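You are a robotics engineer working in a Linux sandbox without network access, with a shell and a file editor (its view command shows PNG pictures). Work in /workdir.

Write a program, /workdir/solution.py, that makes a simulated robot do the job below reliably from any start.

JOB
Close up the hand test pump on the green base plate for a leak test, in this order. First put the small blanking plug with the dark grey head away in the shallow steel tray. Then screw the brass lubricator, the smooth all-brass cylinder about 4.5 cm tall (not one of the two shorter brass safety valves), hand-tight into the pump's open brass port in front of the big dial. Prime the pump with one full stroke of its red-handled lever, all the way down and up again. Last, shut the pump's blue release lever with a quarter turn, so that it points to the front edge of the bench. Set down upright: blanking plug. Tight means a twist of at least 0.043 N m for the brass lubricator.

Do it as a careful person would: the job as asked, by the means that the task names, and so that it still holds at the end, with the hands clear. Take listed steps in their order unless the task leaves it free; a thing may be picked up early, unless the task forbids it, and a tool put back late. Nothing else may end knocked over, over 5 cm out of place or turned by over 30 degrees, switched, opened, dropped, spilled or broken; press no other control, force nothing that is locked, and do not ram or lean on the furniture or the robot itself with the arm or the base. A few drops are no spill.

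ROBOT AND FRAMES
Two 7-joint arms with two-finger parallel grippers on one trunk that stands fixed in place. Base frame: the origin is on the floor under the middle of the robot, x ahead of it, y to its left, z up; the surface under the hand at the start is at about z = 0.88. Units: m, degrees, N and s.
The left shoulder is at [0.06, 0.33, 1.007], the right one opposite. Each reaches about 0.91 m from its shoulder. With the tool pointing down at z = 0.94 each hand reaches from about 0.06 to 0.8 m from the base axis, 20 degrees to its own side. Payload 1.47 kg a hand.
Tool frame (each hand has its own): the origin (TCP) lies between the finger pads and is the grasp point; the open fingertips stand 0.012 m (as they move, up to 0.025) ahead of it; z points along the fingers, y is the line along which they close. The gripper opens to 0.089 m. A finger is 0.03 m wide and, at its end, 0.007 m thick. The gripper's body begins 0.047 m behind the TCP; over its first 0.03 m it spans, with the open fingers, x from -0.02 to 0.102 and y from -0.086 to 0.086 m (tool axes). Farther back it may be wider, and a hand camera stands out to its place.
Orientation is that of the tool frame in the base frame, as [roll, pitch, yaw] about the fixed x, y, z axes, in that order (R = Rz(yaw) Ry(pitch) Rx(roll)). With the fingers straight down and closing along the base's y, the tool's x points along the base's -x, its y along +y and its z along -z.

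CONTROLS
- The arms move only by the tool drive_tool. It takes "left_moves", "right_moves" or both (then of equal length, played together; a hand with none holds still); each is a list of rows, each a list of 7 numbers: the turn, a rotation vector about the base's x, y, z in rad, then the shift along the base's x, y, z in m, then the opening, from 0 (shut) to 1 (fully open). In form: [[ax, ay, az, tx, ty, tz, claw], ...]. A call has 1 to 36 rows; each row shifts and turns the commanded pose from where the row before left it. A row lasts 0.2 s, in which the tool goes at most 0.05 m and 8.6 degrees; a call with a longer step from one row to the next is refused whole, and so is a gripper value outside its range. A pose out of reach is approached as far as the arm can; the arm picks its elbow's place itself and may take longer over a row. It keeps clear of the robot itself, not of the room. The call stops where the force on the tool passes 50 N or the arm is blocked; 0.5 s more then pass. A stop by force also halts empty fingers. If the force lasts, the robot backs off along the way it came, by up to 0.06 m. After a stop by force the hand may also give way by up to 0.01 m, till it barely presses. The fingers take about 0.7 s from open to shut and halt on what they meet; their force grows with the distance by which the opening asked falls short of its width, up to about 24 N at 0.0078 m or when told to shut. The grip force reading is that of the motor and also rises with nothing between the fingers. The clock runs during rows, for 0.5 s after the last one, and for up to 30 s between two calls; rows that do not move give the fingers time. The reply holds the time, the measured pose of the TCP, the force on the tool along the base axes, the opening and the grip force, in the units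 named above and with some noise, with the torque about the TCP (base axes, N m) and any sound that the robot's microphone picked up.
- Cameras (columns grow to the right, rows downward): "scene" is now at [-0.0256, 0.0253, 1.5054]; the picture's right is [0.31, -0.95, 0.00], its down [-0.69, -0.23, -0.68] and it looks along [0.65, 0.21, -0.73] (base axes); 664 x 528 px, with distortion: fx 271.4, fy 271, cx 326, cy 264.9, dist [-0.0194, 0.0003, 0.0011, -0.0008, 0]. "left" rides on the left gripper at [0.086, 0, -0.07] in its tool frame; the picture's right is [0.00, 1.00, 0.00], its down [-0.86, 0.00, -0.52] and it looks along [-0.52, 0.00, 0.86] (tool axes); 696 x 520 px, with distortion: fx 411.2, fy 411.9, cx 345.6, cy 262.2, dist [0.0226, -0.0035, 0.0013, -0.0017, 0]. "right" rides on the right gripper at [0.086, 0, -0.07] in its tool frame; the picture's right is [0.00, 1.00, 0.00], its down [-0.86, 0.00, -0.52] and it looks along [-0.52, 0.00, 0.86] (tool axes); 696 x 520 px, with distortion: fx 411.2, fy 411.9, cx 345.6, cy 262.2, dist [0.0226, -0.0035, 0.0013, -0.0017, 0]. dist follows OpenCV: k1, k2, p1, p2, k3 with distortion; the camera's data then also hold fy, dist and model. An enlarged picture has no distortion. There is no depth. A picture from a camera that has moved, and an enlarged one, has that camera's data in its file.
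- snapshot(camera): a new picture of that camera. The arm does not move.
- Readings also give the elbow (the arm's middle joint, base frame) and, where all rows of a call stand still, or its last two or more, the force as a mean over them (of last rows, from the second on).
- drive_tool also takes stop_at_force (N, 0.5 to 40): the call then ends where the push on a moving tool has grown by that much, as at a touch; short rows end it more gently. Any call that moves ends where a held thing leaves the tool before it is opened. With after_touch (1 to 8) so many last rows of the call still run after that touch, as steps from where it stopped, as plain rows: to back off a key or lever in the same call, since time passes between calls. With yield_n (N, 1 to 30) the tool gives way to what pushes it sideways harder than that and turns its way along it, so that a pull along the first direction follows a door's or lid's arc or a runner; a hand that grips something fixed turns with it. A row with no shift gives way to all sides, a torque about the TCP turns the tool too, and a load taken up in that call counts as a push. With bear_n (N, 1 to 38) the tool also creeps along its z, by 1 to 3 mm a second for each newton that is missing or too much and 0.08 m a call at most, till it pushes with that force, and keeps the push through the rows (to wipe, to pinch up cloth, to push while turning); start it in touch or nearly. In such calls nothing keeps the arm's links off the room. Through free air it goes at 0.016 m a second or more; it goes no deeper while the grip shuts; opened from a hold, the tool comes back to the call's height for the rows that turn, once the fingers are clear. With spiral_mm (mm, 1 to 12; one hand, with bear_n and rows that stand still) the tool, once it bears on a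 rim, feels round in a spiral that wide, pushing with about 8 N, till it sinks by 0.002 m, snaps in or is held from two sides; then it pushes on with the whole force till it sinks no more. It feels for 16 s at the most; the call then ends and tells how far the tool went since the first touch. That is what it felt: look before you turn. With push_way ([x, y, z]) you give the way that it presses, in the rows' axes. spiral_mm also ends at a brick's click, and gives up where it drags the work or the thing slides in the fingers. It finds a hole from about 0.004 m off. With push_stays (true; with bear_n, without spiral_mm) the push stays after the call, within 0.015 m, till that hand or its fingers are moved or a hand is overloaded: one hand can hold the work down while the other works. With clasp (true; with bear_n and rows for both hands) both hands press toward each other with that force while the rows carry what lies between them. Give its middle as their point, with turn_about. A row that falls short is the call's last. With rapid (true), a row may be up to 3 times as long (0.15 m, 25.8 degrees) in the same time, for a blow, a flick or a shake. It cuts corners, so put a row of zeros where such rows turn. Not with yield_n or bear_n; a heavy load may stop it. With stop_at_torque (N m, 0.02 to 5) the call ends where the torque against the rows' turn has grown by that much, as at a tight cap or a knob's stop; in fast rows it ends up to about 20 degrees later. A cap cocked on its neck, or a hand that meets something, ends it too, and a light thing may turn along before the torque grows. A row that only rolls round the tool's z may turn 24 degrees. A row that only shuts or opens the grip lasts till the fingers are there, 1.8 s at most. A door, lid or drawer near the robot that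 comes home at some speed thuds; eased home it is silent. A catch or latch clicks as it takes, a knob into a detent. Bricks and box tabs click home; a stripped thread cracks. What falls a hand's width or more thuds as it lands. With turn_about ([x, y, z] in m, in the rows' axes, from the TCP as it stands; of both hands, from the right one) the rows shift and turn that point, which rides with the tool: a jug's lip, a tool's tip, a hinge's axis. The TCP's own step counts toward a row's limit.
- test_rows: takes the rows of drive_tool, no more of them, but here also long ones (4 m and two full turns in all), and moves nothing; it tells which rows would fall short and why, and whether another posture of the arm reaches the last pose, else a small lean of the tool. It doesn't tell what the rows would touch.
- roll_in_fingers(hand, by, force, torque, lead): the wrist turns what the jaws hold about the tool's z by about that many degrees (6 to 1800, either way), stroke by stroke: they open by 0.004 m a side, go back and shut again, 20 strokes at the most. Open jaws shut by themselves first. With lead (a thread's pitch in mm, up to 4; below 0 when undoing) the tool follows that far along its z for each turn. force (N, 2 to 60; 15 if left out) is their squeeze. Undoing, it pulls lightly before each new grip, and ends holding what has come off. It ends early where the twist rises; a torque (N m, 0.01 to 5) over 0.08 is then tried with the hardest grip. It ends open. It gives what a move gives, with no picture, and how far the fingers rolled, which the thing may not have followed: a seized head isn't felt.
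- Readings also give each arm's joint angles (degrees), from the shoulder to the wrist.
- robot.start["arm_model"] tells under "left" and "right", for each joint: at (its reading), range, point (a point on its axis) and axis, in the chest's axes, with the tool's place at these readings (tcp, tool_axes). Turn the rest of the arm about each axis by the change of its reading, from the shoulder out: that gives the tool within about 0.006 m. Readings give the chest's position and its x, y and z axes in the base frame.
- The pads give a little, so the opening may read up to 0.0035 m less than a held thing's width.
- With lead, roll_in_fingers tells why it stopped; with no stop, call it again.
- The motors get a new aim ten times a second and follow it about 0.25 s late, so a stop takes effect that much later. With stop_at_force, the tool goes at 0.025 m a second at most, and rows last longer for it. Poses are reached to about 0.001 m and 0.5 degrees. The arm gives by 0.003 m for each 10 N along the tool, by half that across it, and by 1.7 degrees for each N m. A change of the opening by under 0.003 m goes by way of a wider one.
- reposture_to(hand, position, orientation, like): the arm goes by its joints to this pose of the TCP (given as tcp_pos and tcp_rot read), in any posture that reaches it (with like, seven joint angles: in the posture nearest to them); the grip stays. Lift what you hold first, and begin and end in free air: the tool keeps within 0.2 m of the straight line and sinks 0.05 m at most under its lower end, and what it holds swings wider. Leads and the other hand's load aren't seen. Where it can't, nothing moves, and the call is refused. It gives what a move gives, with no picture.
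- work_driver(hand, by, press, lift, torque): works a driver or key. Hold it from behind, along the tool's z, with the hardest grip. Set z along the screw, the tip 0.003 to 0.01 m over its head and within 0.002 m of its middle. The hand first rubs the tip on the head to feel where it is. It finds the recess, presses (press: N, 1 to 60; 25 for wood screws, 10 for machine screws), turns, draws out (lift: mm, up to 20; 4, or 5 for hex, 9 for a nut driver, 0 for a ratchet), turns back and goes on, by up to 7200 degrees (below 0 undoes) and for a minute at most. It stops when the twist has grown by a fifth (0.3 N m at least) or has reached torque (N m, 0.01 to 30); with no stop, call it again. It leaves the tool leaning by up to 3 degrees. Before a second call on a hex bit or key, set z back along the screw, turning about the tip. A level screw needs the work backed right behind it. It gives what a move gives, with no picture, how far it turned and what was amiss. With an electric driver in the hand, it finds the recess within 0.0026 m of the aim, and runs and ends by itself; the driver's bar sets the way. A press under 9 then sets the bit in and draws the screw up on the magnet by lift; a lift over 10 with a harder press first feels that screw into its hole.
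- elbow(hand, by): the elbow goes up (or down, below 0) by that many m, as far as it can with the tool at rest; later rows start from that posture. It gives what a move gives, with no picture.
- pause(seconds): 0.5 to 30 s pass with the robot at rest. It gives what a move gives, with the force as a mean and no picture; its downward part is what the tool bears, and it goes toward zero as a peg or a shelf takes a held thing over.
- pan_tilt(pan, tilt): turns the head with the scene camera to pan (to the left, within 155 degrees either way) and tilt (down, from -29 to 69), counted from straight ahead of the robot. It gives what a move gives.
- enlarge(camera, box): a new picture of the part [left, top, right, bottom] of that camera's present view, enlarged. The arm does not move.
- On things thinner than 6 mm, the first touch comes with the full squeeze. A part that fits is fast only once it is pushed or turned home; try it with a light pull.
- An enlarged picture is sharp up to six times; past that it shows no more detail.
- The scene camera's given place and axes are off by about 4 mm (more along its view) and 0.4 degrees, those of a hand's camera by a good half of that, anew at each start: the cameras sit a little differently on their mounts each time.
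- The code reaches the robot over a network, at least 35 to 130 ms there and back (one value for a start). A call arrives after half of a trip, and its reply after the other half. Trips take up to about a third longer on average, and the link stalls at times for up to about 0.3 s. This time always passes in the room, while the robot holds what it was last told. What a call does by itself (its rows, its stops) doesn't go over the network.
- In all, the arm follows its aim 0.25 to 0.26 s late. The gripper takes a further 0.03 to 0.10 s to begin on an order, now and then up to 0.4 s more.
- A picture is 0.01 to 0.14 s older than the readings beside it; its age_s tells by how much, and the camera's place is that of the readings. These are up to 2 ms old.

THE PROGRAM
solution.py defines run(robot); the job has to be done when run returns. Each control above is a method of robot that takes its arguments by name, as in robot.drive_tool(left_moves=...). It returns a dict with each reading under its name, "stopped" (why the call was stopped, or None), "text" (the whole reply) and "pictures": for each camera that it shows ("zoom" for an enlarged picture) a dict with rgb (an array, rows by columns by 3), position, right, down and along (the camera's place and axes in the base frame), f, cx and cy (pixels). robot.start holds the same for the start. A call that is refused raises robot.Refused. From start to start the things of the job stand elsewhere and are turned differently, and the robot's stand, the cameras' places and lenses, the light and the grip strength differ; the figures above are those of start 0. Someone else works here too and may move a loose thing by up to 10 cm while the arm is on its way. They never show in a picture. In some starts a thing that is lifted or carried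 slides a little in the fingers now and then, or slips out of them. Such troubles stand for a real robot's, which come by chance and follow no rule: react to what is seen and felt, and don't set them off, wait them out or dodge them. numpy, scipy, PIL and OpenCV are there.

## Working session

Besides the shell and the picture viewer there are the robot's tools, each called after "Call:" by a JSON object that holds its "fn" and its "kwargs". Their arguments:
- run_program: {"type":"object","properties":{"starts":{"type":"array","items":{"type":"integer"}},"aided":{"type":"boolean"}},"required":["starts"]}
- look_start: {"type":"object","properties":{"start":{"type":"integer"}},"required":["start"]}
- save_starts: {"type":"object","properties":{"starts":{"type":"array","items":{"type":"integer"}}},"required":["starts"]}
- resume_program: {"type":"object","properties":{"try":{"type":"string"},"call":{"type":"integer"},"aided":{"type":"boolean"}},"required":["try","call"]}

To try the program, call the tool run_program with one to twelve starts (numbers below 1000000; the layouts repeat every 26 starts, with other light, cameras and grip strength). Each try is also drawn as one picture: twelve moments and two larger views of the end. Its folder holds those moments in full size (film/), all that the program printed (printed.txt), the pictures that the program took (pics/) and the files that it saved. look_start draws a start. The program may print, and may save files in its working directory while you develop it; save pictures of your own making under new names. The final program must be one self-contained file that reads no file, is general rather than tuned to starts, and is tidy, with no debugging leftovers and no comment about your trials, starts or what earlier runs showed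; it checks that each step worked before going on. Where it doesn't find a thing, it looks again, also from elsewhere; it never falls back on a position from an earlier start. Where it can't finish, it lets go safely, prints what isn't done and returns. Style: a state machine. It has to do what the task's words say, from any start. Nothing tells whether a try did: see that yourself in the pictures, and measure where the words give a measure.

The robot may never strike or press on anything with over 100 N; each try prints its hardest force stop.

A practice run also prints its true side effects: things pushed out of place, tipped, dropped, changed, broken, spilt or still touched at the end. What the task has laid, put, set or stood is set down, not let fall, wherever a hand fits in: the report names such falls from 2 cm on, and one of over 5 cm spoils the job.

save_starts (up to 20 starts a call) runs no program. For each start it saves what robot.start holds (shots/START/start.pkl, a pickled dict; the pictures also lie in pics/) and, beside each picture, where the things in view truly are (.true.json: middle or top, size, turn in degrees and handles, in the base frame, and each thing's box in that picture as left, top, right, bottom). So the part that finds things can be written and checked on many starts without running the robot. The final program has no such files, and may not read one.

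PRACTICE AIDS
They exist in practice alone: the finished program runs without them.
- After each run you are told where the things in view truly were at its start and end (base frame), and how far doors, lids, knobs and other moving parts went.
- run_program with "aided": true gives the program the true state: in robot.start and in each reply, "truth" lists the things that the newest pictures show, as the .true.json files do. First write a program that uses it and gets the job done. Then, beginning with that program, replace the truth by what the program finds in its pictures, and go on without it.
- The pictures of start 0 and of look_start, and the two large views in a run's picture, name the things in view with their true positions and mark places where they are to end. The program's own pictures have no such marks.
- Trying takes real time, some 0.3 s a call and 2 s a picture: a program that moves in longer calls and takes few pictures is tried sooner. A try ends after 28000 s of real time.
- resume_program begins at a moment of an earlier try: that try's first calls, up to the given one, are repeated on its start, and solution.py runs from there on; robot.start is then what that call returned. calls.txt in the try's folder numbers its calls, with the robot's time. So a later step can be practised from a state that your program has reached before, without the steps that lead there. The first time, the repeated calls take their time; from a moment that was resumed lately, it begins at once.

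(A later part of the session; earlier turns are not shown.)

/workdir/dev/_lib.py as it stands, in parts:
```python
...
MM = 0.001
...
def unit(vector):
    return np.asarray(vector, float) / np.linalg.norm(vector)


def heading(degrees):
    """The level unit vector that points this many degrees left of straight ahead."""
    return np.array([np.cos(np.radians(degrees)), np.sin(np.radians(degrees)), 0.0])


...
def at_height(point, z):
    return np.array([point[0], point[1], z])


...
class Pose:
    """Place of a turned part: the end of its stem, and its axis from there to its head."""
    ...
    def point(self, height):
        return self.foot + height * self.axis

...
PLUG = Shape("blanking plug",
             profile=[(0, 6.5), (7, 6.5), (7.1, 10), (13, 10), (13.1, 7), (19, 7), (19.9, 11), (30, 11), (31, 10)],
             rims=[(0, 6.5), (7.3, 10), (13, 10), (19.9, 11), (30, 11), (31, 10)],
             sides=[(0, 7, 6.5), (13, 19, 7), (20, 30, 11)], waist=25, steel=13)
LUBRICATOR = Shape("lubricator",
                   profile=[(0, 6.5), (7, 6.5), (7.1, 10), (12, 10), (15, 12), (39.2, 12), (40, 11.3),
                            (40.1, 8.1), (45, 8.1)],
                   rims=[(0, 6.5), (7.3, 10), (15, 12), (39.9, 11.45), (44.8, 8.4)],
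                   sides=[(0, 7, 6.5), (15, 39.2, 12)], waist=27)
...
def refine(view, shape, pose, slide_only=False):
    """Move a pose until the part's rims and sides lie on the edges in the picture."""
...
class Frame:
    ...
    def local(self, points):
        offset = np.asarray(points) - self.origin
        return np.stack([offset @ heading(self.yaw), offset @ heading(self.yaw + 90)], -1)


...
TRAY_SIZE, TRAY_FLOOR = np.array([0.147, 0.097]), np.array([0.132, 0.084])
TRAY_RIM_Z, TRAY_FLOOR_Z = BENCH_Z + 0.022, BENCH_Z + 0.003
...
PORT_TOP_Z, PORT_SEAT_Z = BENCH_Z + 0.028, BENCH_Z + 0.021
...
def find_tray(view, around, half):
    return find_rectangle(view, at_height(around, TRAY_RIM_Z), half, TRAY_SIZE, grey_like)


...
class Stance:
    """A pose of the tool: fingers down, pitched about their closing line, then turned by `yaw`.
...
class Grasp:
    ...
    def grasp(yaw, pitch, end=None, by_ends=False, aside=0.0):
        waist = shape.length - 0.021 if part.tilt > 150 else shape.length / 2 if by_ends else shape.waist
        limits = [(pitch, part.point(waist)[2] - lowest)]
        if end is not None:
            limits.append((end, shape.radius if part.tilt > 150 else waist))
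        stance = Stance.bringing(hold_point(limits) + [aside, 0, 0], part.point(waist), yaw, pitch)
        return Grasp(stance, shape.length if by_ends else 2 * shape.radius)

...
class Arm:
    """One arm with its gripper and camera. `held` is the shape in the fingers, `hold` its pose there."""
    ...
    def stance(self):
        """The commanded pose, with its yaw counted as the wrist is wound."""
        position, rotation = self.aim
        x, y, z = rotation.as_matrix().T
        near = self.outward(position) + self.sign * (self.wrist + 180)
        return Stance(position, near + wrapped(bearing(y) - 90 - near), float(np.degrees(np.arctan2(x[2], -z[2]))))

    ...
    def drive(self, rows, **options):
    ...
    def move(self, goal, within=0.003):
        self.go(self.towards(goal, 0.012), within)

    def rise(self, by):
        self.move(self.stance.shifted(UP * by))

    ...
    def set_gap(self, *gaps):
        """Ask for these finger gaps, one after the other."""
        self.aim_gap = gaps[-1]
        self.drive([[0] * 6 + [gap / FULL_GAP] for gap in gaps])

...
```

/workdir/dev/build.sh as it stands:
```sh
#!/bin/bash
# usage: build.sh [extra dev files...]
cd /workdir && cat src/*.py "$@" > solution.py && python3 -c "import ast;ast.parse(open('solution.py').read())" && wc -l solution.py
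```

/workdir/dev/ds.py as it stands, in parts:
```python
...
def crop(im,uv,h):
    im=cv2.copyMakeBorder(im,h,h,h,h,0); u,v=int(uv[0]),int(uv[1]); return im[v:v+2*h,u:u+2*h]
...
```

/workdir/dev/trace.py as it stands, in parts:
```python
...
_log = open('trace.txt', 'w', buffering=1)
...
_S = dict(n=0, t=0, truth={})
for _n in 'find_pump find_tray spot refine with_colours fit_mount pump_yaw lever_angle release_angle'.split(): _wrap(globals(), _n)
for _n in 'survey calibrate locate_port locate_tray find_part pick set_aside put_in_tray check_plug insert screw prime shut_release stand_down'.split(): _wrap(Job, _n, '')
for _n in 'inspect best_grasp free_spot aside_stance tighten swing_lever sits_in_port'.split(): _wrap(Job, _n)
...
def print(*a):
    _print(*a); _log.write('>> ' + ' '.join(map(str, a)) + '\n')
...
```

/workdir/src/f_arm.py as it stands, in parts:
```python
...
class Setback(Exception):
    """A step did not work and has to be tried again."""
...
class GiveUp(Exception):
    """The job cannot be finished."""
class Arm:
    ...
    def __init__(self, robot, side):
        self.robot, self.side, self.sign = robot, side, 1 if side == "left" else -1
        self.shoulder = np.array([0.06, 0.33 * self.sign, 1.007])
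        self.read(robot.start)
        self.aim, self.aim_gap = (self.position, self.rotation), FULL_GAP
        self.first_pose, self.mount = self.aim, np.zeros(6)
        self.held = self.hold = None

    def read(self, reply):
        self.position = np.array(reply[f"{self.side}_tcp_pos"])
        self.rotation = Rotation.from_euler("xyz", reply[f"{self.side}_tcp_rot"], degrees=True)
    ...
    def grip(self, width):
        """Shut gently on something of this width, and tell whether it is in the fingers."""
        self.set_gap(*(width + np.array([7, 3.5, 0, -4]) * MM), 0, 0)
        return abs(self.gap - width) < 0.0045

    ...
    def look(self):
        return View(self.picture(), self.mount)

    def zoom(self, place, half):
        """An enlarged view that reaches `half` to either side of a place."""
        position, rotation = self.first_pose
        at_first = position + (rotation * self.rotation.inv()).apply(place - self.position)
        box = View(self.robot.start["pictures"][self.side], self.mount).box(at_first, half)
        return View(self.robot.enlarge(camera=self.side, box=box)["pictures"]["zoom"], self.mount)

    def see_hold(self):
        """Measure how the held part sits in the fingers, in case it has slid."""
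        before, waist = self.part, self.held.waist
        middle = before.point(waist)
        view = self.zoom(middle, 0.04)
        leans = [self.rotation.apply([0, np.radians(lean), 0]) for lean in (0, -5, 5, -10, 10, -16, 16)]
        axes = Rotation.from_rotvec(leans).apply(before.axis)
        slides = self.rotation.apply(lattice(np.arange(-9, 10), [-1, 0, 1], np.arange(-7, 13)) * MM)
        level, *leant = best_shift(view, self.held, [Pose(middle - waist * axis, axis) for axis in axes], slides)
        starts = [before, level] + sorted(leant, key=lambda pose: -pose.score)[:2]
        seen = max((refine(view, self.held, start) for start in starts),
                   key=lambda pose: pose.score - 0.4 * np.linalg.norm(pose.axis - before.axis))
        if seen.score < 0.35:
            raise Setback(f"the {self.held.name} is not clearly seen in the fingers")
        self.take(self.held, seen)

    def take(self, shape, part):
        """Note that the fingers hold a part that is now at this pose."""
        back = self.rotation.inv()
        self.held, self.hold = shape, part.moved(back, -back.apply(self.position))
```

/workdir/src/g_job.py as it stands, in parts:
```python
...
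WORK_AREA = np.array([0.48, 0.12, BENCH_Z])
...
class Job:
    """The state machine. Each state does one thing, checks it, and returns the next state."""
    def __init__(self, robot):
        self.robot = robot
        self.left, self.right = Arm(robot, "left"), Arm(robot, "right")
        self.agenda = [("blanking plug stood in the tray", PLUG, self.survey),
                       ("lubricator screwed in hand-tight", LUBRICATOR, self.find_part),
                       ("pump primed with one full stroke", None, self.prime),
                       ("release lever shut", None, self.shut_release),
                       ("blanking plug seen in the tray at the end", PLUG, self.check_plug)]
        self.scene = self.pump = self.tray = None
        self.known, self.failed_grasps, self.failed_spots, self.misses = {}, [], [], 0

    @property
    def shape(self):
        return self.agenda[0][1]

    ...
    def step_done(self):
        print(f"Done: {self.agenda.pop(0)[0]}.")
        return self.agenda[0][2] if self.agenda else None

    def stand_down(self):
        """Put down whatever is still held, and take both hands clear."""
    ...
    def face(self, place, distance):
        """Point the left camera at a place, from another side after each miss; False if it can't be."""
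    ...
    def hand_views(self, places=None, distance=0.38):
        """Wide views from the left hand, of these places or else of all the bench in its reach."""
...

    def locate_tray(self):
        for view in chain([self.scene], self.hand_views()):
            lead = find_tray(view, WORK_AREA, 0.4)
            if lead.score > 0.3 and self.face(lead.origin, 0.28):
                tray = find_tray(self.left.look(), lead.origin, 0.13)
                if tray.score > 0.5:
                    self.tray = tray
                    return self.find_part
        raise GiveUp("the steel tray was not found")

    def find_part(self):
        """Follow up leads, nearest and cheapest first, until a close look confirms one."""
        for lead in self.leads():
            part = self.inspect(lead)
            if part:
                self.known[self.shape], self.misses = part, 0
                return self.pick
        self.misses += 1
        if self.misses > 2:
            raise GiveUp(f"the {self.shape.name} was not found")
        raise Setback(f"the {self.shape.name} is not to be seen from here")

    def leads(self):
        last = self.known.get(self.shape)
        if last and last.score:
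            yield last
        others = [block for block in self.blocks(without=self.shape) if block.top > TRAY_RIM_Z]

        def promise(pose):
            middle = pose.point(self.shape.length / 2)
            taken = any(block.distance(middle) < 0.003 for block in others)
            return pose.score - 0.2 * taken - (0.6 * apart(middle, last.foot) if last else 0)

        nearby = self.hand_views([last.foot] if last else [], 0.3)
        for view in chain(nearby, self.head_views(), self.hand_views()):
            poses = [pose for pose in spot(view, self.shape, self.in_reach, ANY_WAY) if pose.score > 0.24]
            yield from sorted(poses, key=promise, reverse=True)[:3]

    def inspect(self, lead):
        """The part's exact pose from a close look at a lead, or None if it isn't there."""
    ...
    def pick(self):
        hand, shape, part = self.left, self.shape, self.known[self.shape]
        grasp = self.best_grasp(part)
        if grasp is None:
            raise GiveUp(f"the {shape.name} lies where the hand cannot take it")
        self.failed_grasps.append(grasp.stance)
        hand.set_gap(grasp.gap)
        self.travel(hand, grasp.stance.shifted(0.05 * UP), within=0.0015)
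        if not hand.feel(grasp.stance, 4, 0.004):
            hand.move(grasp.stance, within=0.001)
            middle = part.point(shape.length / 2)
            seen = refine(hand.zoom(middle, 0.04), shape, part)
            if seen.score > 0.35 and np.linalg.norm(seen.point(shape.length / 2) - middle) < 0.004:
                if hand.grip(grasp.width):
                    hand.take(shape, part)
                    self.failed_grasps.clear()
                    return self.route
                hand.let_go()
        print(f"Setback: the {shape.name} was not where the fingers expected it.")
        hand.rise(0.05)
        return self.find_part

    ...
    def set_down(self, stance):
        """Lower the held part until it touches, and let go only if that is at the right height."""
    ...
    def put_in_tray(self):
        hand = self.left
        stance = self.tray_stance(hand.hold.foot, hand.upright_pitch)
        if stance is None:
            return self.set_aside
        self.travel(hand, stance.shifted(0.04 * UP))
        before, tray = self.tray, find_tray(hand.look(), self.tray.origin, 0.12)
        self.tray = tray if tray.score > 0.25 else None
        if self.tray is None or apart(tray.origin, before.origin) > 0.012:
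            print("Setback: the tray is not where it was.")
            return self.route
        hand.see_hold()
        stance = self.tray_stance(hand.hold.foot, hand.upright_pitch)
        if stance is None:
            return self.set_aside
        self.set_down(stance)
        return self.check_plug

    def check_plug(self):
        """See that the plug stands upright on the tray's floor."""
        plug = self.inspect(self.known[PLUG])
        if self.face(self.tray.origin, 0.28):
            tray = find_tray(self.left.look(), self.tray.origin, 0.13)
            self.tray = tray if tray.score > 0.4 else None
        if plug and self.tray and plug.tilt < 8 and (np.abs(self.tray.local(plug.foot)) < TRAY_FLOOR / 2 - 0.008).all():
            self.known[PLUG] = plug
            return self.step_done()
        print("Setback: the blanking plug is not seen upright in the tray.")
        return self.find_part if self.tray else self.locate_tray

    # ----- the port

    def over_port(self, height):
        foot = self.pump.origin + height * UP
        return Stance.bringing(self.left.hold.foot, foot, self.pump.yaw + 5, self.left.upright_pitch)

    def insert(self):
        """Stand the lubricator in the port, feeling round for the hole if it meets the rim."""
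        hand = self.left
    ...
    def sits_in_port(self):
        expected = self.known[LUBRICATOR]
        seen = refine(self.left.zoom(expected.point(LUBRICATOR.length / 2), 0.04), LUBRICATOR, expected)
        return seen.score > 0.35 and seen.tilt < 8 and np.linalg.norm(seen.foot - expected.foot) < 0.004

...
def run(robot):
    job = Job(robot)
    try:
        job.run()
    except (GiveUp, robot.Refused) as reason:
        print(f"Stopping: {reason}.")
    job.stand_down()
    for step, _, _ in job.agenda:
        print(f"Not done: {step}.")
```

```bash
cd /workdir; grep -v -E '^      #[0-9]+ [lr] n[0-9]+  p.*el[0-9.]+ +$' runs/012_start1/trace.txt | cut -c1-230 | tail -n +149; grep -n -E '#17[5-9]|#18' runs/012_start1/trace.txt | cut -c1-200; cat runs/012_start1/printed.txt; grep -E 'TRUTH (blank|steel)' runs/012_start1/trace.txt
```

```text
  spot -> [Pose([0.7894, 0.2035, 0.88] t0 h0 s0.57), Pose([0.8184, 0.2205, 0.891] t90 h-144 s0.34), Pose([0.78, 0.2016, 0.891] t90 h18 s0.25)]
  refine -> Pose([0.7863, 0.2021, 0.8829] t0 h152 s0.62)
  with_colours -> Pose([0.7863, 0.2021, 0.8829] t0 h152 s0.58)
  refine -> Pose([0.8261, 0.2196, 0.8848] t90 h-153 s0.37)
  with_colours -> Pose([0.8261, 0.2196, 0.8848] t90 h-153 s0.26)
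  inspect -> Pose([0.7862, 0.2021, 0.883] t0 h0 s0.58)
    #181 snapshot {'camera': 'left'}
  find_tray -> Frame([0.7607, 0.2341, 0.902] y102.3 s0.75)
>> Done: blanking plug seen in the tray at the end.
== stand_down  call 181 t 334
39:    #18 enlarge {'camera': 'left', 'box': [234, 175, 458, 342]}
267:    #175 snapshot {'camera': 'right'}
269:      #176 r n11  p[0.2981, -0.3313, 1.2513] r[179.7, 0.2, 155.0] g0.0699 F[-0.4, 0.3, -0.4] J[39, -37, -18, 97, -12, 117, -136] el1.27   
272:      #177 l n19  p[0.728, 0.2134, 0.9807] r[-179.5, 14.8, -142.9] g0.0401 F[-0.4, -0.6, -0.1] J[24, 35, -16, 70, -2, 65, -131] el1.22   
274:      #178 l n1  p[0.728, 0.2138, 0.9808] r[-179.5, 14.8, -142.9] g0.0886 F[-0.7, -0.7, -0.4] J[24, 35, -16, 70, -2, 65, -131] el1.22   
275:    #179 enlarge {'camera': 'left', 'box': [231, 171, 452, 336]}
282:      #180 l n5  p[0.6706, 0.1727, 1.0558] r[-179.4, 14.8, -142.9] g0.0886 F[-0.3, 0.2, -0.3] J[30, 24, -15, 74, -6, 73, -125] el1.25   
283:    #181 snapshot {'camera': 'left'}
287:      #182 l n18  p[0.2497, 0.4405, 1.2224] r[-179.7, 0.1, -109.9] g0.0886 F[0.0, -0.1, 0.3] J[14, -44, -18, 106, -14, 116, -115] el1.25   
Done: blanking plug stood in the tray.
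Done: lubricator screwed in hand-tight.
Done: pump primed with one full stroke.
Done: release lever shut.
Done: blanking plug seen in the tray at the end.
calls 182 t 338.8
    TRUTH blanking plug ([0.449, 0.241, 0.895], 0, None)
    TRUTH steel parts tray ([0.758, 0.233, 0.891], 0, None)
    TRUTH blanking plug ([0.762, 0.232, 0.938], 0, None)
    TRUTH blanking plug ([0.752, 0.229, 0.935], 0, None)
    TRUTH blanking plug ([0.752, 0.23, 0.907], 0, None)
    TRUTH blanking plug ([0.752, 0.229, 0.9], 0, None)
    TRUTH blanking plug ([0.785, 0.201, 0.9], 1, None)
```

View /workdir/runs/012_start1/film.png

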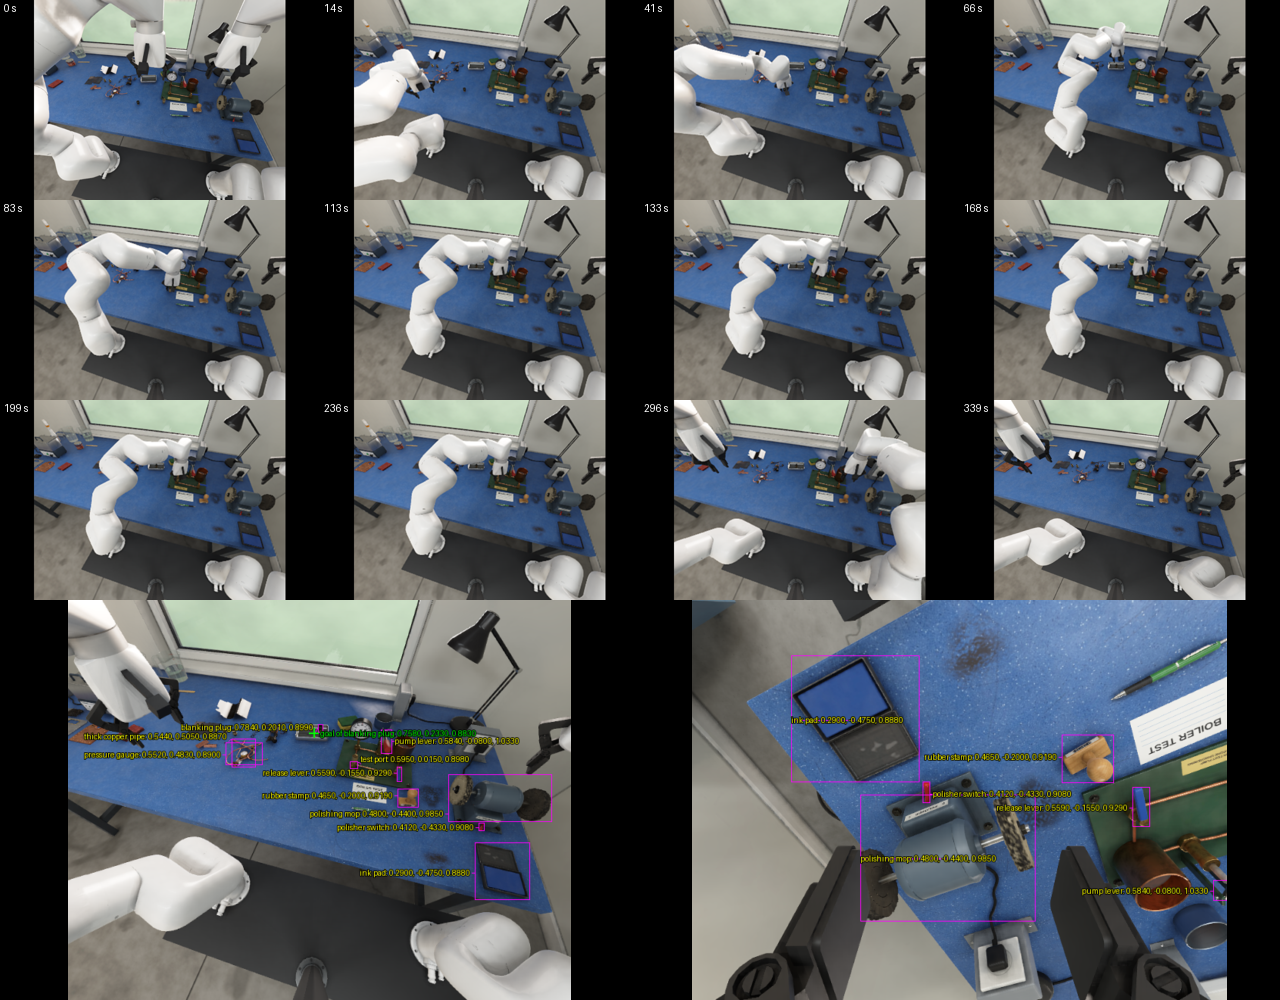

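```bash
cd /workdir; ls runs/012_start1/film; python3 -c "
from PIL import Image
import glob
fs=sorted(glob.glob('runs/012_start1/film/*.png'))+sorted(glob.glob('runs/012_start1/film/*.jpg'))
ims=[Image.open(f) for f in fs]
print([i.size for i in ims])
W=Image.new('RGB',(4*400,3*300))
for k,i in enumerate(ims[:12]):
    W.paste(i.crop((280,150,380,225)).resize((400,300),Image.LANCZOS),((k%4)*400,(k//4)*300))
W.save('view/a.png')
"; for s in 3 6 10; do echo $s; grep -E 'TRUTH (blank|steel)' runs/012_start$s/trace.txt; done;  grep -E 'TRUTH (blank|steel)' runs/011_start0/trace.txt | tail -4
```

```text
00_0s.png
01_14s.png
02_41s.png
03_66s.png
04_83s.png
05_113s.png
06_133s.png
07_168s.png
08_199s.png
09_236s.png
10_296s.png
11_339s.png
[(640, 400), (640, 400), (640, 400), (640, 400), (640, 400), (640, 400), (640, 400), (640, 400), (640, 400), (640, 400), (640, 400), (640, 400)]
3
    TRUTH blanking plug ([0.182, 0.433, 0.895], 0, None)
    TRUTH steel parts tray ([0.48, 0.174, 0.891], 0, None)
    TRUTH blanking plug ([0.447, 0.262, 0.936], 0, None)
    TRUTH blanking plug ([0.476, 0.171, 0.937], 0, None)
    TRUTH blanking plug ([0.476, 0.171, 0.933], 0, None)
    TRUTH blanking plug ([0.474, 0.17, 0.905], 0, None)
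    TRUTH blanking plug ([0.475, 0.171, 0.9], 0, None)
6
    TRUTH blanking plug ([0.394, 0.108, 0.895], 0, None)
    TRUTH steel parts tray ([0.272, 0.251, 0.891], 0, None)
    TRUTH blanking plug ([0.268, 0.249, 0.935], 0, None)
    TRUTH blanking plug ([0.269, 0.25, 0.933], 0, None)
    TRUTH blanking plug ([0.269, 0.25, 0.904], 0, None)
    TRUTH blanking plug ([0.269, 0.251, 0.9], 0, None)
10
    TRUTH blanking plug ([0.16, 0.085, 0.895], 0, None)
    TRUTH steel parts tray ([0.548, 0.147, 0.891], 0, None)
    TRUTH blanking plug ([0.174, 0.074, 0.896], 0, None)
    TRUTH blanking plug ([0.214, 0.045, 0.895], 0, None)
    TRUTH blanking plug ([0.463, 0.014, 0.935], 0, None)
    TRUTH blanking plug ([0.546, 0.147, 0.938], 0, None)
    TRUTH blanking plug ([0.545, 0.145, 0.935], 1, None)
    TRUTH blanking plug ([0.545, 0.145, 0.907], 1, None)
    TRUTH blanking plug ([0.545, 0.145, 0.9], 1, None)
    TRUTH blanking plug ([0.572, 0.21, 0.939], 0, None)
    TRUTH blanking plug ([0.572, 0.209, 0.935], 0, None)
    TRUTH blanking plug ([0.572, 0.21, 0.906], 0, None)
    TRUTH blanking plug ([0.572, 0.21, 0.899], 0, None)
```

View /workdir/view/a.png

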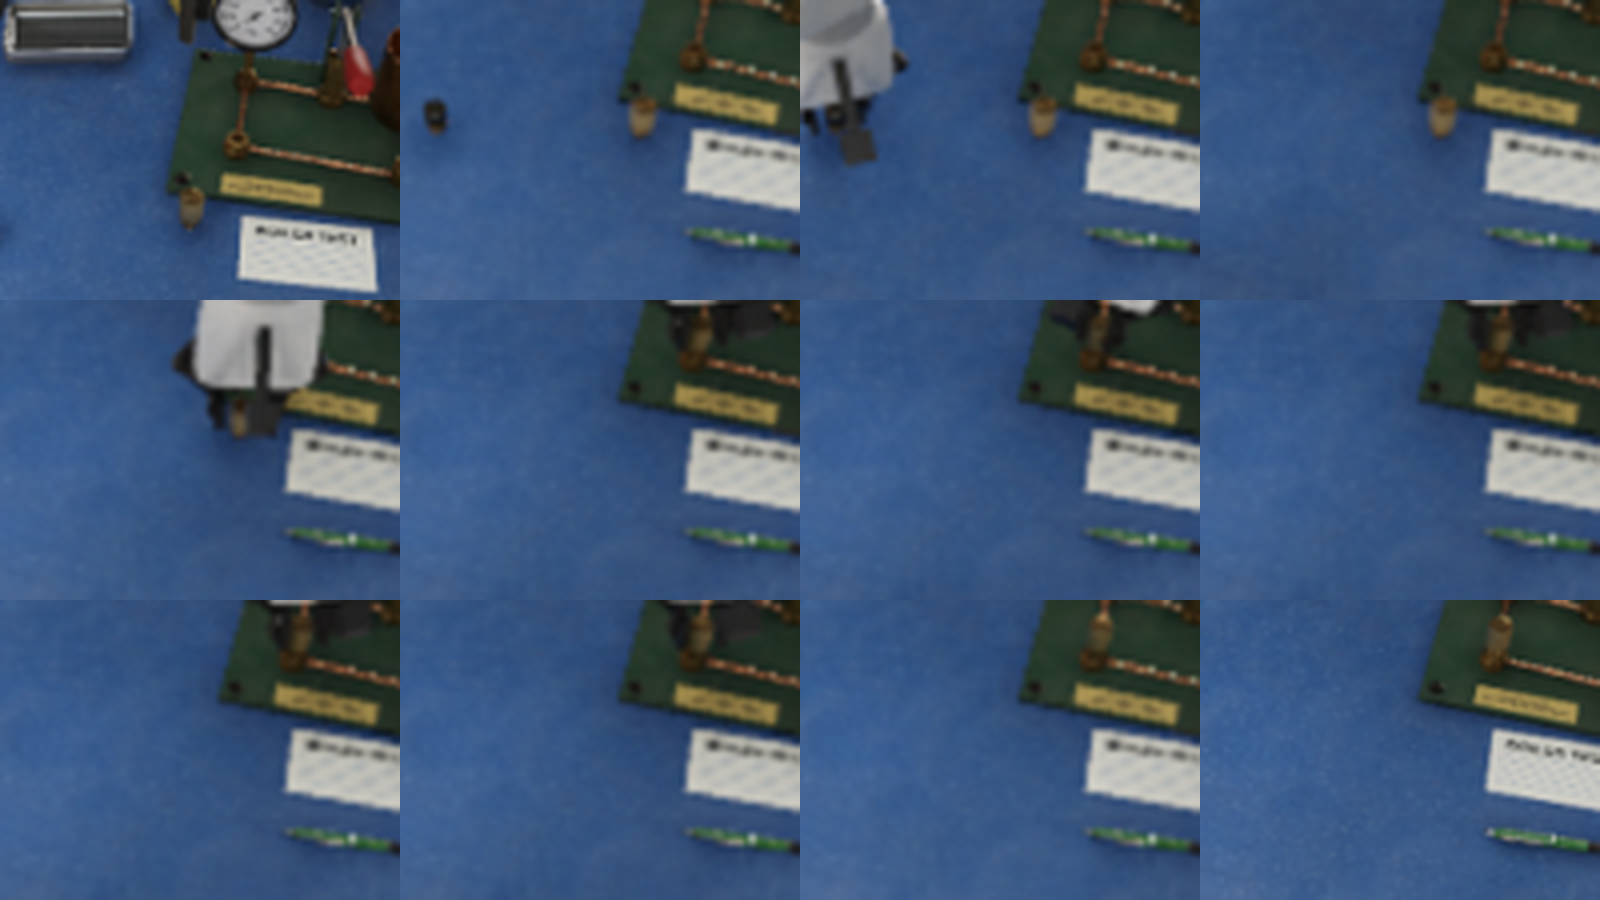

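```bash
cd /workdir; python3 -c "
from PIL import Image
import glob
fs=sorted(glob.glob('runs/012_start1/film/*.png'))
ims=[Image.open(f) for f in fs]
W=Image.new('RGB',(4*300,3*225))
for k,i in enumerate(ims[:12]):
    W.paste(i.crop((275,110,335,155)).resize((300,225),Image.LANCZOS),((k%4)*300,(k//4)*225))
W.save('view/a.png')
"
```

```text
(no output)
```

View /workdir/view/a.png

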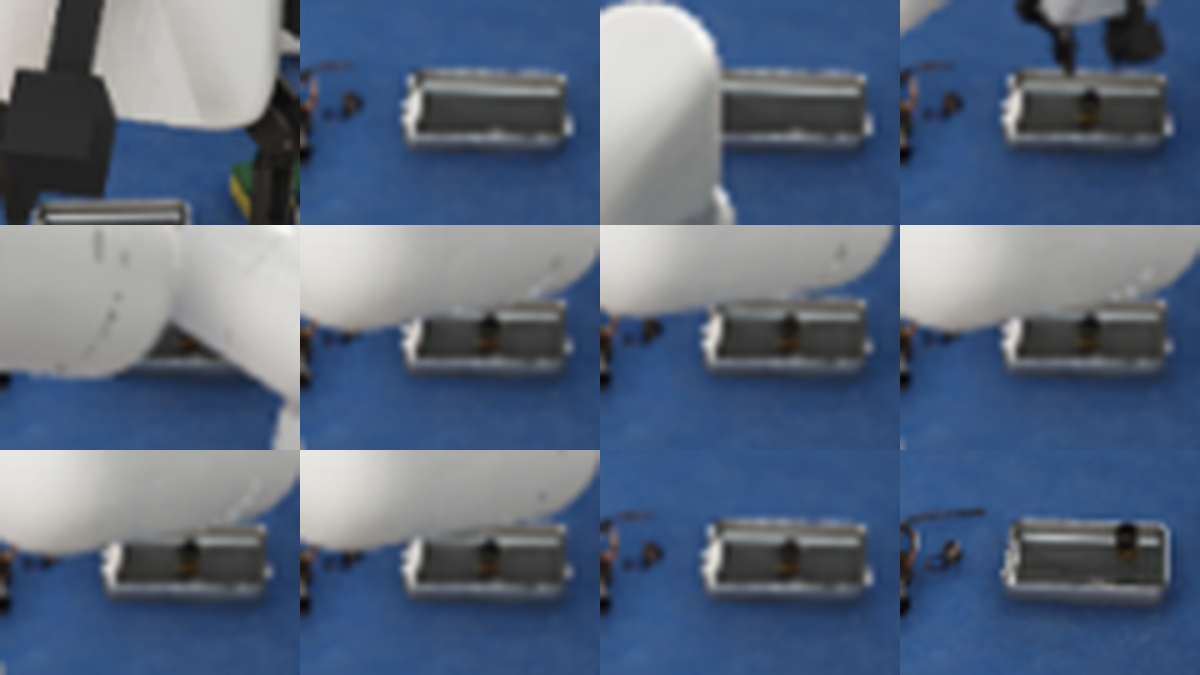

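```bash
cd /workdir; for s in 3 6 10; do echo "#### $s"; grep -E '^(>>|==|  (HOLD|mean_twist|tighten|pump_yaw|lever_angle|release_angle|inspect|find_tray|find_pump|best_grasp|fit_mount))|REACH|spiral' runs/012_start$s/trace.txt | cut -c1-170; awk '{for(i=1;i<=NF;i++) if($i ~ /^el[0-9]/){v=substr($i,3); if(m==""||v<m)m=v}} END{print "min elbow",m}' runs/012_start$s/trace.txt; done
```

```text
#### 3
== survey  call 0 t 0
  find_pump -> Frame([0.5359, 0.0191, 0.908] y-0.5 s0.40)
== calibrate  call 6 t 6
  fit_mount -> [0.0002, -0.0002, -0.0006, 0.0014, -0.0015, 0.0004]
== locate_port  call 12 t 20
  find_pump -> Frame([0.5359, 0.0191, 0.908] y-0.5 s0.40)
== locate_tray  call 15 t 26
  find_tray -> Frame([0.4769, 0.1777, 0.902] y144.9 s0.90)
  find_tray -> Frame([0.4774, 0.1736, 0.902] y145.5 s0.90)
== find_part  call 17 t 30
  inspect -> Pose([0.1821, 0.4337, 0.88] t0 h0 s0.78)
== pick  call 19 t 34
  best_grasp -> Grasp(St([0.1821, 0.4337, 0.92] y85 p0.0) w0.022)
== put_in_tray  call 26 t 45
  find_tray -> Frame([0.4762, 0.1725, 0.902] y146.3 s0.50)
  HOLD blank slid [-0.3, 0.3, 1.4] lean 0.1->0.6 s0.77 tilt 0.6 | truth err [0.9, 0.3, -0.8] tilt 0
== check_plug  call 35 t 68
  inspect -> Pose([0.4758, 0.1717, 0.883] t0 h0 s0.81)
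  find_tray -> Frame([0.4771, 0.1737, 0.902] y145.8 s0.90)
>> Done: blanking plug stood in the tray.
== find_part  call 40 t 72
  inspect -> Pose([0.3504, 0.1671, 0.88] t0 h0 s0.72)
== pick  call 42 t 75
  best_grasp -> Grasp(St([0.3504, 0.1671, 0.922] y16 p0.0) w0.024)
== insert  call 50 t 87
  HOLD lubri slid [-1.2, -0.4, 1.8] lean 0.0->-0.2 s0.66 tilt 0.3 | truth err [1.8, 0.4, -1.4] tilt 0
      #58 l n3 {'bear_n': 5, 'spiral_mm': 6, 'push_way': [0, 0, -1]} p[0.5453, 0.015, 0.9443] r[179.9, 0.4, -175.2] g0.0231 F[0.9, 1.0, -0.1] J[40, 22, -8, 92, 3, 66, -14
== screw  call 59 t 107
  mean_twist -> 0.010
  mean_twist -> 0.135
  tighten -> True
>> Done: lubricator screwed in hand-tight.
== prime  call 148 t 257
  lever_angle -> -1.000
  pump_yaw -> -0.267
  lever_angle -> -1.000
>> Done: pump primed with one full stroke.
== shut_release  call 166 t 293
  release_angle -> 89.422
== shut_release  call 177 t 318
  release_angle -> 0.216
>> Done: release lever shut.
== check_plug  call 181 t 323
  inspect -> Pose([0.4759, 0.1718, 0.883] t0 h0 s0.78)
  find_tray -> Frame([0.4774, 0.1738, 0.902] y145.6 s0.90)
>> Done: blanking plug seen in the tray at the end.
== stand_down  call 186 t 330
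min elbow 1.11
#### 6
== survey  call 0 t 0
  find_pump -> Frame([0.5395, 0.0147, 0.908] y-1.2 s0.35)
== calibrate  call 6 t 7
  fit_mount -> [0.0003, 0.0021, -0.004, -0.0045, -0.0038, 0.002]
== locate_port  call 12 t 22
  find_pump -> Frame([0.5395, 0.0147, 0.908] y-1.2 s0.35)
== locate_tray  call 14 t 28
  find_tray -> Frame([0.2696, 0.253, 0.902] y70.2 s0.91)
  find_tray -> Frame([0.2673, 0.2496, 0.902] y70.8 s0.92)
== find_part  call 16 t 32
  inspect -> Pose([0.3937, 0.1082, 0.88] t0 h0 s0.83)
== pick  call 18 t 35
  best_grasp -> Grasp(St([0.3937, 0.1082, 0.92] y11 p0.0) w0.022)
== put_in_tray  call 25 t 47
  find_tray -> Frame([0.269, 0.2511, 0.902] y71.2 s0.57)
  HOLD blank slid [-0.5, -0.7, 2.2] lean -0.3->0.0 s0.75 tilt 0.6 | truth err [0.1, 0.5, 1.5] tilt 0
== check_plug  call 33 t 65
  inspect -> Pose([0.2698, 0.2518, 0.883] t0 h0 s0.79)
  find_tray -> Frame([0.2677, 0.2501, 0.902] y70.7 s0.90)
>> Done: blanking plug stood in the tray.
== find_part  call 38 t 70
  inspect -> Pose([0.3506, 0.0962, 0.88] t0 h0 s0.71)
== pick  call 40 t 73
  best_grasp -> Grasp(St([0.3506, 0.0962, 0.922] y6 p0.0) w0.024)
== insert  call 46 t 85
  HOLD lubri slid [0.4, 0.1, -0.9] lean -0.4->-0.4 s0.63 tilt 0.4 | truth err [0.6, -0.1, 1.5] tilt 0
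== screw  call 54 t 101
  mean_twist -> 0.003
  mean_twist -> 0.068
  mean_twist -> 0.125
  tighten -> True
>> Done: lubricator screwed in hand-tight.
== prime  call 145 t 252
  lever_angle -> -1.000
  pump_yaw -> 0.241
  lever_angle -> 0.000
>> Done: pump primed with one full stroke.
== shut_release  call 163 t 290
  release_angle -> 89.787
== shut_release  call 173 t 314
  release_angle -> -0.381
>> Done: release lever shut.
== check_plug  call 177 t 320
  inspect -> Pose([0.2695, 0.2517, 0.883] t0 h0 s0.79)
  find_tray -> Frame([0.2674, 0.2494, 0.902] y70.9 s0.90)
>> Done: blanking plug seen in the tray at the end.
== stand_down  call 182 t 327
min elbow 1.20
#### 10
== survey  call 0 t 0
  find_pump -> Frame([0.5356, 0.0178, 0.908] y1.3 s0.29)
== calibrate  call 6 t 7
  fit_mount -> [0.0001, -0.0002, 0.0035, 0.0048, -0.0069, 0.0056]
== locate_port  call 12 t 21
  find_pump -> Frame([0.5356, 0.0178, 0.908] y1.3 s0.29)
== locate_tray  call 14 t 27
  find_tray -> Frame([0.5414, 0.1496, 0.902] y171.5 s0.88)
  find_tray -> Frame([0.5455, 0.146, 0.902] y171.6 s0.93)
== find_part  call 16 t 31
  inspect -> Pose([0.1601, 0.0847, 0.88] t0 h0 s0.84)
== pick  call 18 t 35
  best_grasp -> Grasp(St([0.1601, 0.0847, 0.92] y-23 p0.0) w0.022)
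>> Setback: the blanking plug was not where the fingers expected it.
== find_part  call 25 t 45
  inspect -> None
  inspect -> Pose([0.2132, 0.0445, 0.88] t0 h0 s0.81)
== pick  call 32 t 54
  best_grasp -> Grasp(St([0.2132, 0.0445, 0.92] y-17 p0.0) w0.022)
== put_in_tray  call 38 t 64
  find_tray -> Frame([0.5445, 0.1455, 0.902] y171.2 s0.51)
  HOLD blank slid [-0.8, 0.1, 2.0] lean -0.1->0.6 s0.84 tilt 0.6 | truth err [0.6, 0.8, -1.3] tilt 0
== check_plug  call 47 t 89
  inspect -> Pose([0.5452, 0.1452, 0.883] t0 h0 s0.84)
  find_tray -> Frame([0.5446, 0.146, 0.902] y171.5 s0.92)
>> Done: blanking plug stood in the tray.
== find_part  call 52 t 94
  inspect -> Pose([0.279, 0.0499, 0.88] t0 h0 s0.69)
== pick  call 54 t 97
  best_grasp -> Grasp(St([0.279, 0.0499, 0.922] y-7 p0.0) w0.024)
== insert  call 61 t 108
  HOLD lubri slid [-1.4, -0.4, 2.1] lean 0.2->0.4 s0.68 tilt 0.3 | truth err [1.4, 0.2, -1.9] tilt 0
      #67 l n3 {'bear_n': 5, 'spiral_mm': 6, 'push_way': [0, 0, -1]} p[0.5456, 0.0149, 0.9447] r[-180.0, -0.6, -173.8] g0.0239 F[-1.1, -0.7, -0.1] J[37, 22, -5, 91, 2, 67
== screw  call 68 t 127
  mean_twist -> 0.022
  mean_twist -> 0.377
  tighten -> True
>> Done: lubricator screwed in hand-tight.
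== prime  call 150 t 266
  lever_angle -> 0.000
  pump_yaw -> 0.005
  lever_angle -> 0.000
>> Done: pump primed with one full stroke.
== shut_release  call 167 t 301
  release_angle -> 90.034
== shut_release  call 177 t 325
  release_angle -> -0.341
>> Done: release lever shut.
== check_plug  call 181 t 330
  inspect -> Pose([0.5455, 0.1454, 0.883] t0 h0 s0.86)
  find_tray -> Frame([0.5453, 0.1461, 0.902] y171.8 s0.92)
>> Done: blanking plug seen in the tray at the end.
== stand_down  call 186 t 338
min elbow 1.22
```

```bash
cd /workdir; grep -E '^(>>|== (pick|set_aside|insert|put))|TRUTH (blank|brass)' runs/011_start0/trace.txt | cut -c1-150 | head -80; grep -rl -i crack runs/*/printed.txt runs/*/trace.txt 2>/dev/null | head
```

```text
    TRUTH blanking plug ([0.328, 0.107, 0.895], 0, None)
    TRUTH brass lubricator ([0.441, 0.1, 0.902], 0, None)
== pick  call 18 t 32
    TRUTH blanking plug ([0.313, 0.096, 0.896], 1, None)
    TRUTH blanking plug ([0.284, 0.076, 0.895], 0, None)
>> Setback: the blanking plug was not where the fingers expected it.
== pick  call 31 t 50
== put_in_tray  call 38 t 60
    TRUTH blanking plug ([0.284, 0.097, 0.891], 90, None)
>> Setback: the blanking plug slipped out of the fingers.
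== pick  call 50 t 91
>> Setback: the blanking plug was not where the fingers expected it.
== pick  call 64 t 121
== set_aside  call 71 t 135
    TRUTH blanking plug ([0.286, 0.221, 0.93], 1, None)
    TRUTH blanking plug ([0.285, 0.22, 0.902], 2, None)
    TRUTH blanking plug ([0.286, 0.22, 0.896], 2, None)
    TRUTH blanking plug ([0.285, 0.221, 0.895], 0, None)
== pick  call 81 t 156
== put_in_tray  call 87 t 165
    TRUTH blanking plug ([0.326, 0.257, 0.891], 90, None)
>> Setback: the blanking plug slipped out of the fingers.
== pick  call 93 t 175
>> Setback: the blanking plug was not where the fingers expected it.
== pick  call 103 t 198
== set_aside  call 110 t 211
    TRUTH blanking plug ([0.34, 0.271, 0.93], 2, None)
    TRUTH blanking plug ([0.339, 0.27, 0.93], 0, None)
    TRUTH blanking plug ([0.339, 0.27, 0.902], 0, None)
    TRUTH blanking plug ([0.339, 0.27, 0.896], 0, None)
== pick  call 120 t 230
== put_in_tray  call 126 t 240
    TRUTH blanking plug ([0.572, 0.21, 0.939], 0, None)
    TRUTH blanking plug ([0.572, 0.209, 0.935], 0, None)
    TRUTH blanking plug ([0.572, 0.21, 0.906], 0, None)
    TRUTH blanking plug ([0.572, 0.21, 0.899], 0, None)
>> Done: blanking plug stood in the tray.
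== pick  call 141 t 263
== insert  call 147 t 273
    TRUTH brass lubricator ([0.594, 0.065, 0.939], 0, None)
    TRUTH brass lubricator ([0.599, 0.067, 0.935], 5, None)
    TRUTH brass lubricator ([0.6, 0.066, 0.933], 5, None)
    TRUTH brass lubricator ([0.601, 0.066, 0.931], 5, None)
    TRUTH brass lubricator ([0.609, 0.074, 0.924], 5, None)
    TRUTH brass lubricator ([0.608, 0.074, 0.939], 5, None)
>> Setback: the lubricator did not go into the port.
== insert  call 156 t 297
    TRUTH brass lubricator ([0.6, 0.067, 0.939], 5, None)
    TRUTH brass lubricator ([0.597, 0.067, 0.932], 7, None)
    TRUTH brass lubricator ([0.597, 0.066, 0.926], 8, None)
    TRUTH brass lubricator ([0.598, 0.066, 0.941], 7, None)
>> Setback: the lubricator did not go into the port.
== insert  call 162 t 310
    TRUTH brass lubricator ([0.598, 0.067, 0.937], 6, None)
== set_aside  call 164 t 311
    TRUTH brass lubricator ([0.398, 0.217, 0.926], 18, None)
    TRUTH brass lubricator ([0.399, 0.217, 0.926], 16, None)
    TRUTH brass lubricator ([0.399, 0.217, 0.903], 16, None)
    TRUTH brass lubricator ([0.398, 0.218, 0.933], 16, None)
>> Setback: the lubricator did not touch down where it should.
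== set_aside  call 169 t 322
    TRUTH brass lubricator ([0.398, 0.222, 0.927], 16, None)
    TRUTH brass lubricator ([0.398, 0.222, 0.903], 16, None)
    TRUTH brass lubricator ([0.397, 0.221, 0.933], 16, None)
>> Setback: the lubricator did not touch down where it should.
== set_aside  call 174 t 329
    TRUTH brass lubricator ([0.397, 0.226, 0.927], 16, None)
    TRUTH brass lubricator ([0.399, 0.228, 0.929], 12, None)
    TRUTH brass lubricator ([0.399, 0.228, 0.903], 12, None)
    TRUTH brass lubricator ([0.399, 0.228, 0.933], 12, None)
>> Setback: the lubricator did not touch down where it should.
== set_aside  call 179 t 335
    TRUTH brass lubricator ([0.4, 0.233, 0.928], 12, None)
    TRUTH brass lubricator ([0.398, 0.232, 0.927], 18, None)
    TRUTH brass lubricator ([0.397, 0.232, 0.903], 18, None)
    TRUTH brass lubricator ([0.397, 0.232, 0.933], 18, None)
>> Setback: the lubricator did not touch down where it should.
== set_aside  call 184 t 342
    TRUTH brass lubricator ([0.397, 0.237, 0.927], 18, None)
    TRUTH brass lubricator ([0.398, 0.236, 0.903], 17, None)
```

```bash
cd /workdir; python3 - <<'E'
import re
p='src/g_job.py'; s=open(p).read()
old=s[s.index('    def check_plug(self):'):s.index('    # ----- the port')]
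new='''    def check_plug(self):
        """See that the plug stands upright on the tray's floor, and take it up again if not."""
        self.tray = self.inspect_tray(self.tray)
        if self.tray is None:
            return self.locate_tray
        return self.find_part

'''
s=s.replace(old,'')
old=s[s.index('    def locate_tray(self):'):s.index('    def leads(self):')]
new='''    def locate_tray(self):
        last = [self.tray] if self.tray else []
        for lead in chain(last, (find_tray(view, WORK_AREA, 0.4) for view in chain([self.scene], self.hand_views()))):
            if lead.score > 0.25 and self.face(lead.origin, 0.28):
                tray = find_tray(self.left.look(), lead.origin, 0.13)
                if tray.score > 0.5:
                    self.tray = tray
                    return self.find_part
        raise GiveUp("the steel tray was not found")

    def find_part(self):
        """Follow up leads, nearest and cheapest first, until a close look confirms one."""
        for lead in self.leads():
            part = self.inspect(lead)
            if part:
                self.known[self.shape], self.misses = part, 0
                return self.step_done() if self.shape is PLUG and self.stands_in_tray(part) else self.pick
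        self.misses += 1
        if self.misses > 2:
            raise GiveUp(f"the {self.shape.name} was not found")
        raise Setback(f"the {self.shape.name} is not to be seen from here")

    def stands_in_tray(self, part):
        return (self.tray is not None and part.tilt < 8 and part.foot[2] < TRAY_FLOOR_Z + 0.008
                and (np.abs(self.tray.local(part.foot)) < TRAY_SIZE / 2 - 0.003).all())

'''
s=s.replace(old,new)
s=s.replace('''("blanking plug seen in the tray at the end", PLUG, self.check_plug)]''','''("blanking plug seen in the tray at the end", PLUG, self.locate_tray)]''')
s=s.replace('''        self.set_down(stance)
        return self.check_plug
''','''        self.set_down(stance)
        return self.locate_tray
''')
old=s[s.index('            middle = part.point(shape.length / 2)\n            seen = refine(hand.zoom'):s.index('                    self.failed_grasps.clear()')]
new='''            middle = part.point(shape.length / 2)
            view = hand.zoom(middle, 0.04)
            seen = refine(view, shape, part)
            error = seen.point(shape.length / 2) - middle
            if seen.score > 0.35 and np.linalg.norm(error) < 0.005:
                if hand.grip(grasp.width):
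                    hand.take(shape, part)
                    hand.depth_error = error @ unit(middle - view.eye)
'''
s=s.replace(old,new)
s=s.replace('''        print(f"Stopping: {reason}.")
    job.stand_down()
    for step, _, _ in job.agenda:
        print(f"Not done: {step}.")
''','''        print(f"Stopping: {reason}.")
    finally:
        job.stand_down()
        for step, _, _ in job.agenda:
            print(f"Not done: {step}.")
''')
open(p,'w').write(s)
p='src/f_arm.py'; s=open(p).read()
s=s.replace('''        self.held = self.hold = None

    def read(''','''        self.held = self.hold = None
        self.depth_error = 0.0  # how much too far off the camera saw the held part before it was gripped

    def read(''')
s=s.replace('''        self.take(self.held, seen)
''','''        self.take(self.held, Pose(seen.foot - self.depth_error * unit(middle - view.eye), seen.axis))
''')
open(p,'w').write(s)
E
sed -i 's/ put_in_tray check_plug insert/ put_in_tray insert/' dev/trace.py
grep -n "check_plug\|self.tray = \|self.tray is None\|if self.tray" src/g_job.py
```

```text
20:        self.scene = self.pump = self.tray = None
61:        fixed = (pump_blocks(self.pump) if self.pump else []) + (tray_blocks(self.tray) if self.tray else [])
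166:        last = [self.tray] if self.tray else []
171:                    self.tray = tray
292:        if self.tray is None:
335:        return self.find_part if self.tray else self.locate_tray
344:        self.tray = tray if tray.score > 0.25 else None
345:        if self.tray is None or apart(tray.origin, before.origin) > 0.012:
```

```bash
cd /workdir; python3 - <<'E'
p='src/g_job.py'; s=open(p).read()
s=s.replace('''                return self.step_done() if self.shape is PLUG and self.stands_in_tray(part) else self.pick
''','''                return self.step_done() if self.shape is PLUG and self.put_away(part) else self.pick
''')
s=s.replace('''    def stands_in_tray(self, part):
        return (self.tray is not None and part.tilt < 8 and part.foot[2] < TRAY_FLOOR_Z + 0.008
                and (np.abs(self.tray.local(part.foot)) < TRAY_SIZE / 2 - 0.003).all())
''','''    def put_away(self, plug):
        """Whether the plug has been set down in the tray and stands upright on its floor."""
        return (self.plug_set_down and plug.tilt < 8 and plug.foot[2] < TRAY_FLOOR_Z + 0.008
                and (np.abs(self.tray.local(plug.foot)) < TRAY_SIZE / 2 - 0.003).all())
''')
s=s.replace('''        self.set_down(stance)
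        return self.locate_tray
''','''        self.set_down(stance)
        self.plug_set_down = True
        return self.locate_tray
''')
s=s.replace('''                    self.failed_grasps.clear()
''','''                    self.failed_grasps.clear()
                    self.plug_set_down &= shape is not PLUG
''')
s=s.replace('''[], [], 0

    @property''','''[], [], 0
        self.plug_set_down = False

    @property''')
open(p,'w').write(s)
E
cat > dev/drop.py <<'E'

# ======================= development: forced drops
_rng = np.random.default_rng()
_drops = dict(PLUG=1, LUB=1)
_follow = Arm.follow
_FRAC = (0.55, 1.0)
def _dropping(self, stances, **o):
    key = self.held and ('PLUG' if self.held is PLUG else 'LUB')
    if key and _drops[key] and len(stances) > 8 and not o and abs(self.stance.pitch) < 30:
        _drops[key] -= 1
        k = int(len(stances) * _rng.uniform(*_FRAC))
        _follow(self, stances[:max(k, 2)])
        ax = heading(_rng.uniform(0, 360)) * np.radians(_rng.uniform(4, 8))
        _log.write('   FORCED DROP at %d/%d %s\n' % (k, len(stances), np.round(self.position, 3)))
        rows = [[*ax, 0, 0, 0.004, 0]] * 3 + [[0] * 6 + [0.5]] * 2 + [[*-ax, 0, 0, -0.004, 0.5]] * 3 + [[0] * 7]
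        return self.drive(rows)
    return _follow(self, stances, **o)
Arm.follow = _dropping
E
cat > dev/quick.py <<'E'

# ======================= development: stop after the lubricator is in the port
def _quick(self):
    _log.write('== screw (quick) call %d\n' % _S['n'])
    centre = at_height(self.pump.origin, PORT_SEAT_Z + LUBRICATOR.length - MM)
    self.left.set_gap(0.035); self.left.move(Stance(centre, self.pump.yaw + 26), within=0.0012)
    ok = self.sits_in_port(); self.left.rise(0.06)
    if not ok: return self.find_part
    del self.agenda[1:]
    return self.step_done()
Job.screw = _quick
E
cat > dev/short.sh <<'E'
#!/bin/bash
# short view of traces
for d in "$@"; do echo "#### $d"; grep -E '^(>>|== (pick|set_aside|insert|put|screw|locate_tray|stand)|  (HOLD|tighten|inspect|best_grasp|aside_stance|sits)|   FORCED)|REACH|spiral|TRUTH (blank|brass|steel)|STOP.*(blocked|passed|50)' $d/trace.txt | sed -E 's/^ +//; s/blanking //; s/brass lubricator/lub/; s/, None\)//' | cut -c1-150; done
E
chmod +x dev/short.sh; dev/build.sh dev/trace.py dev/drop.py dev/quick.py
```

```text
1533 solution.py
```

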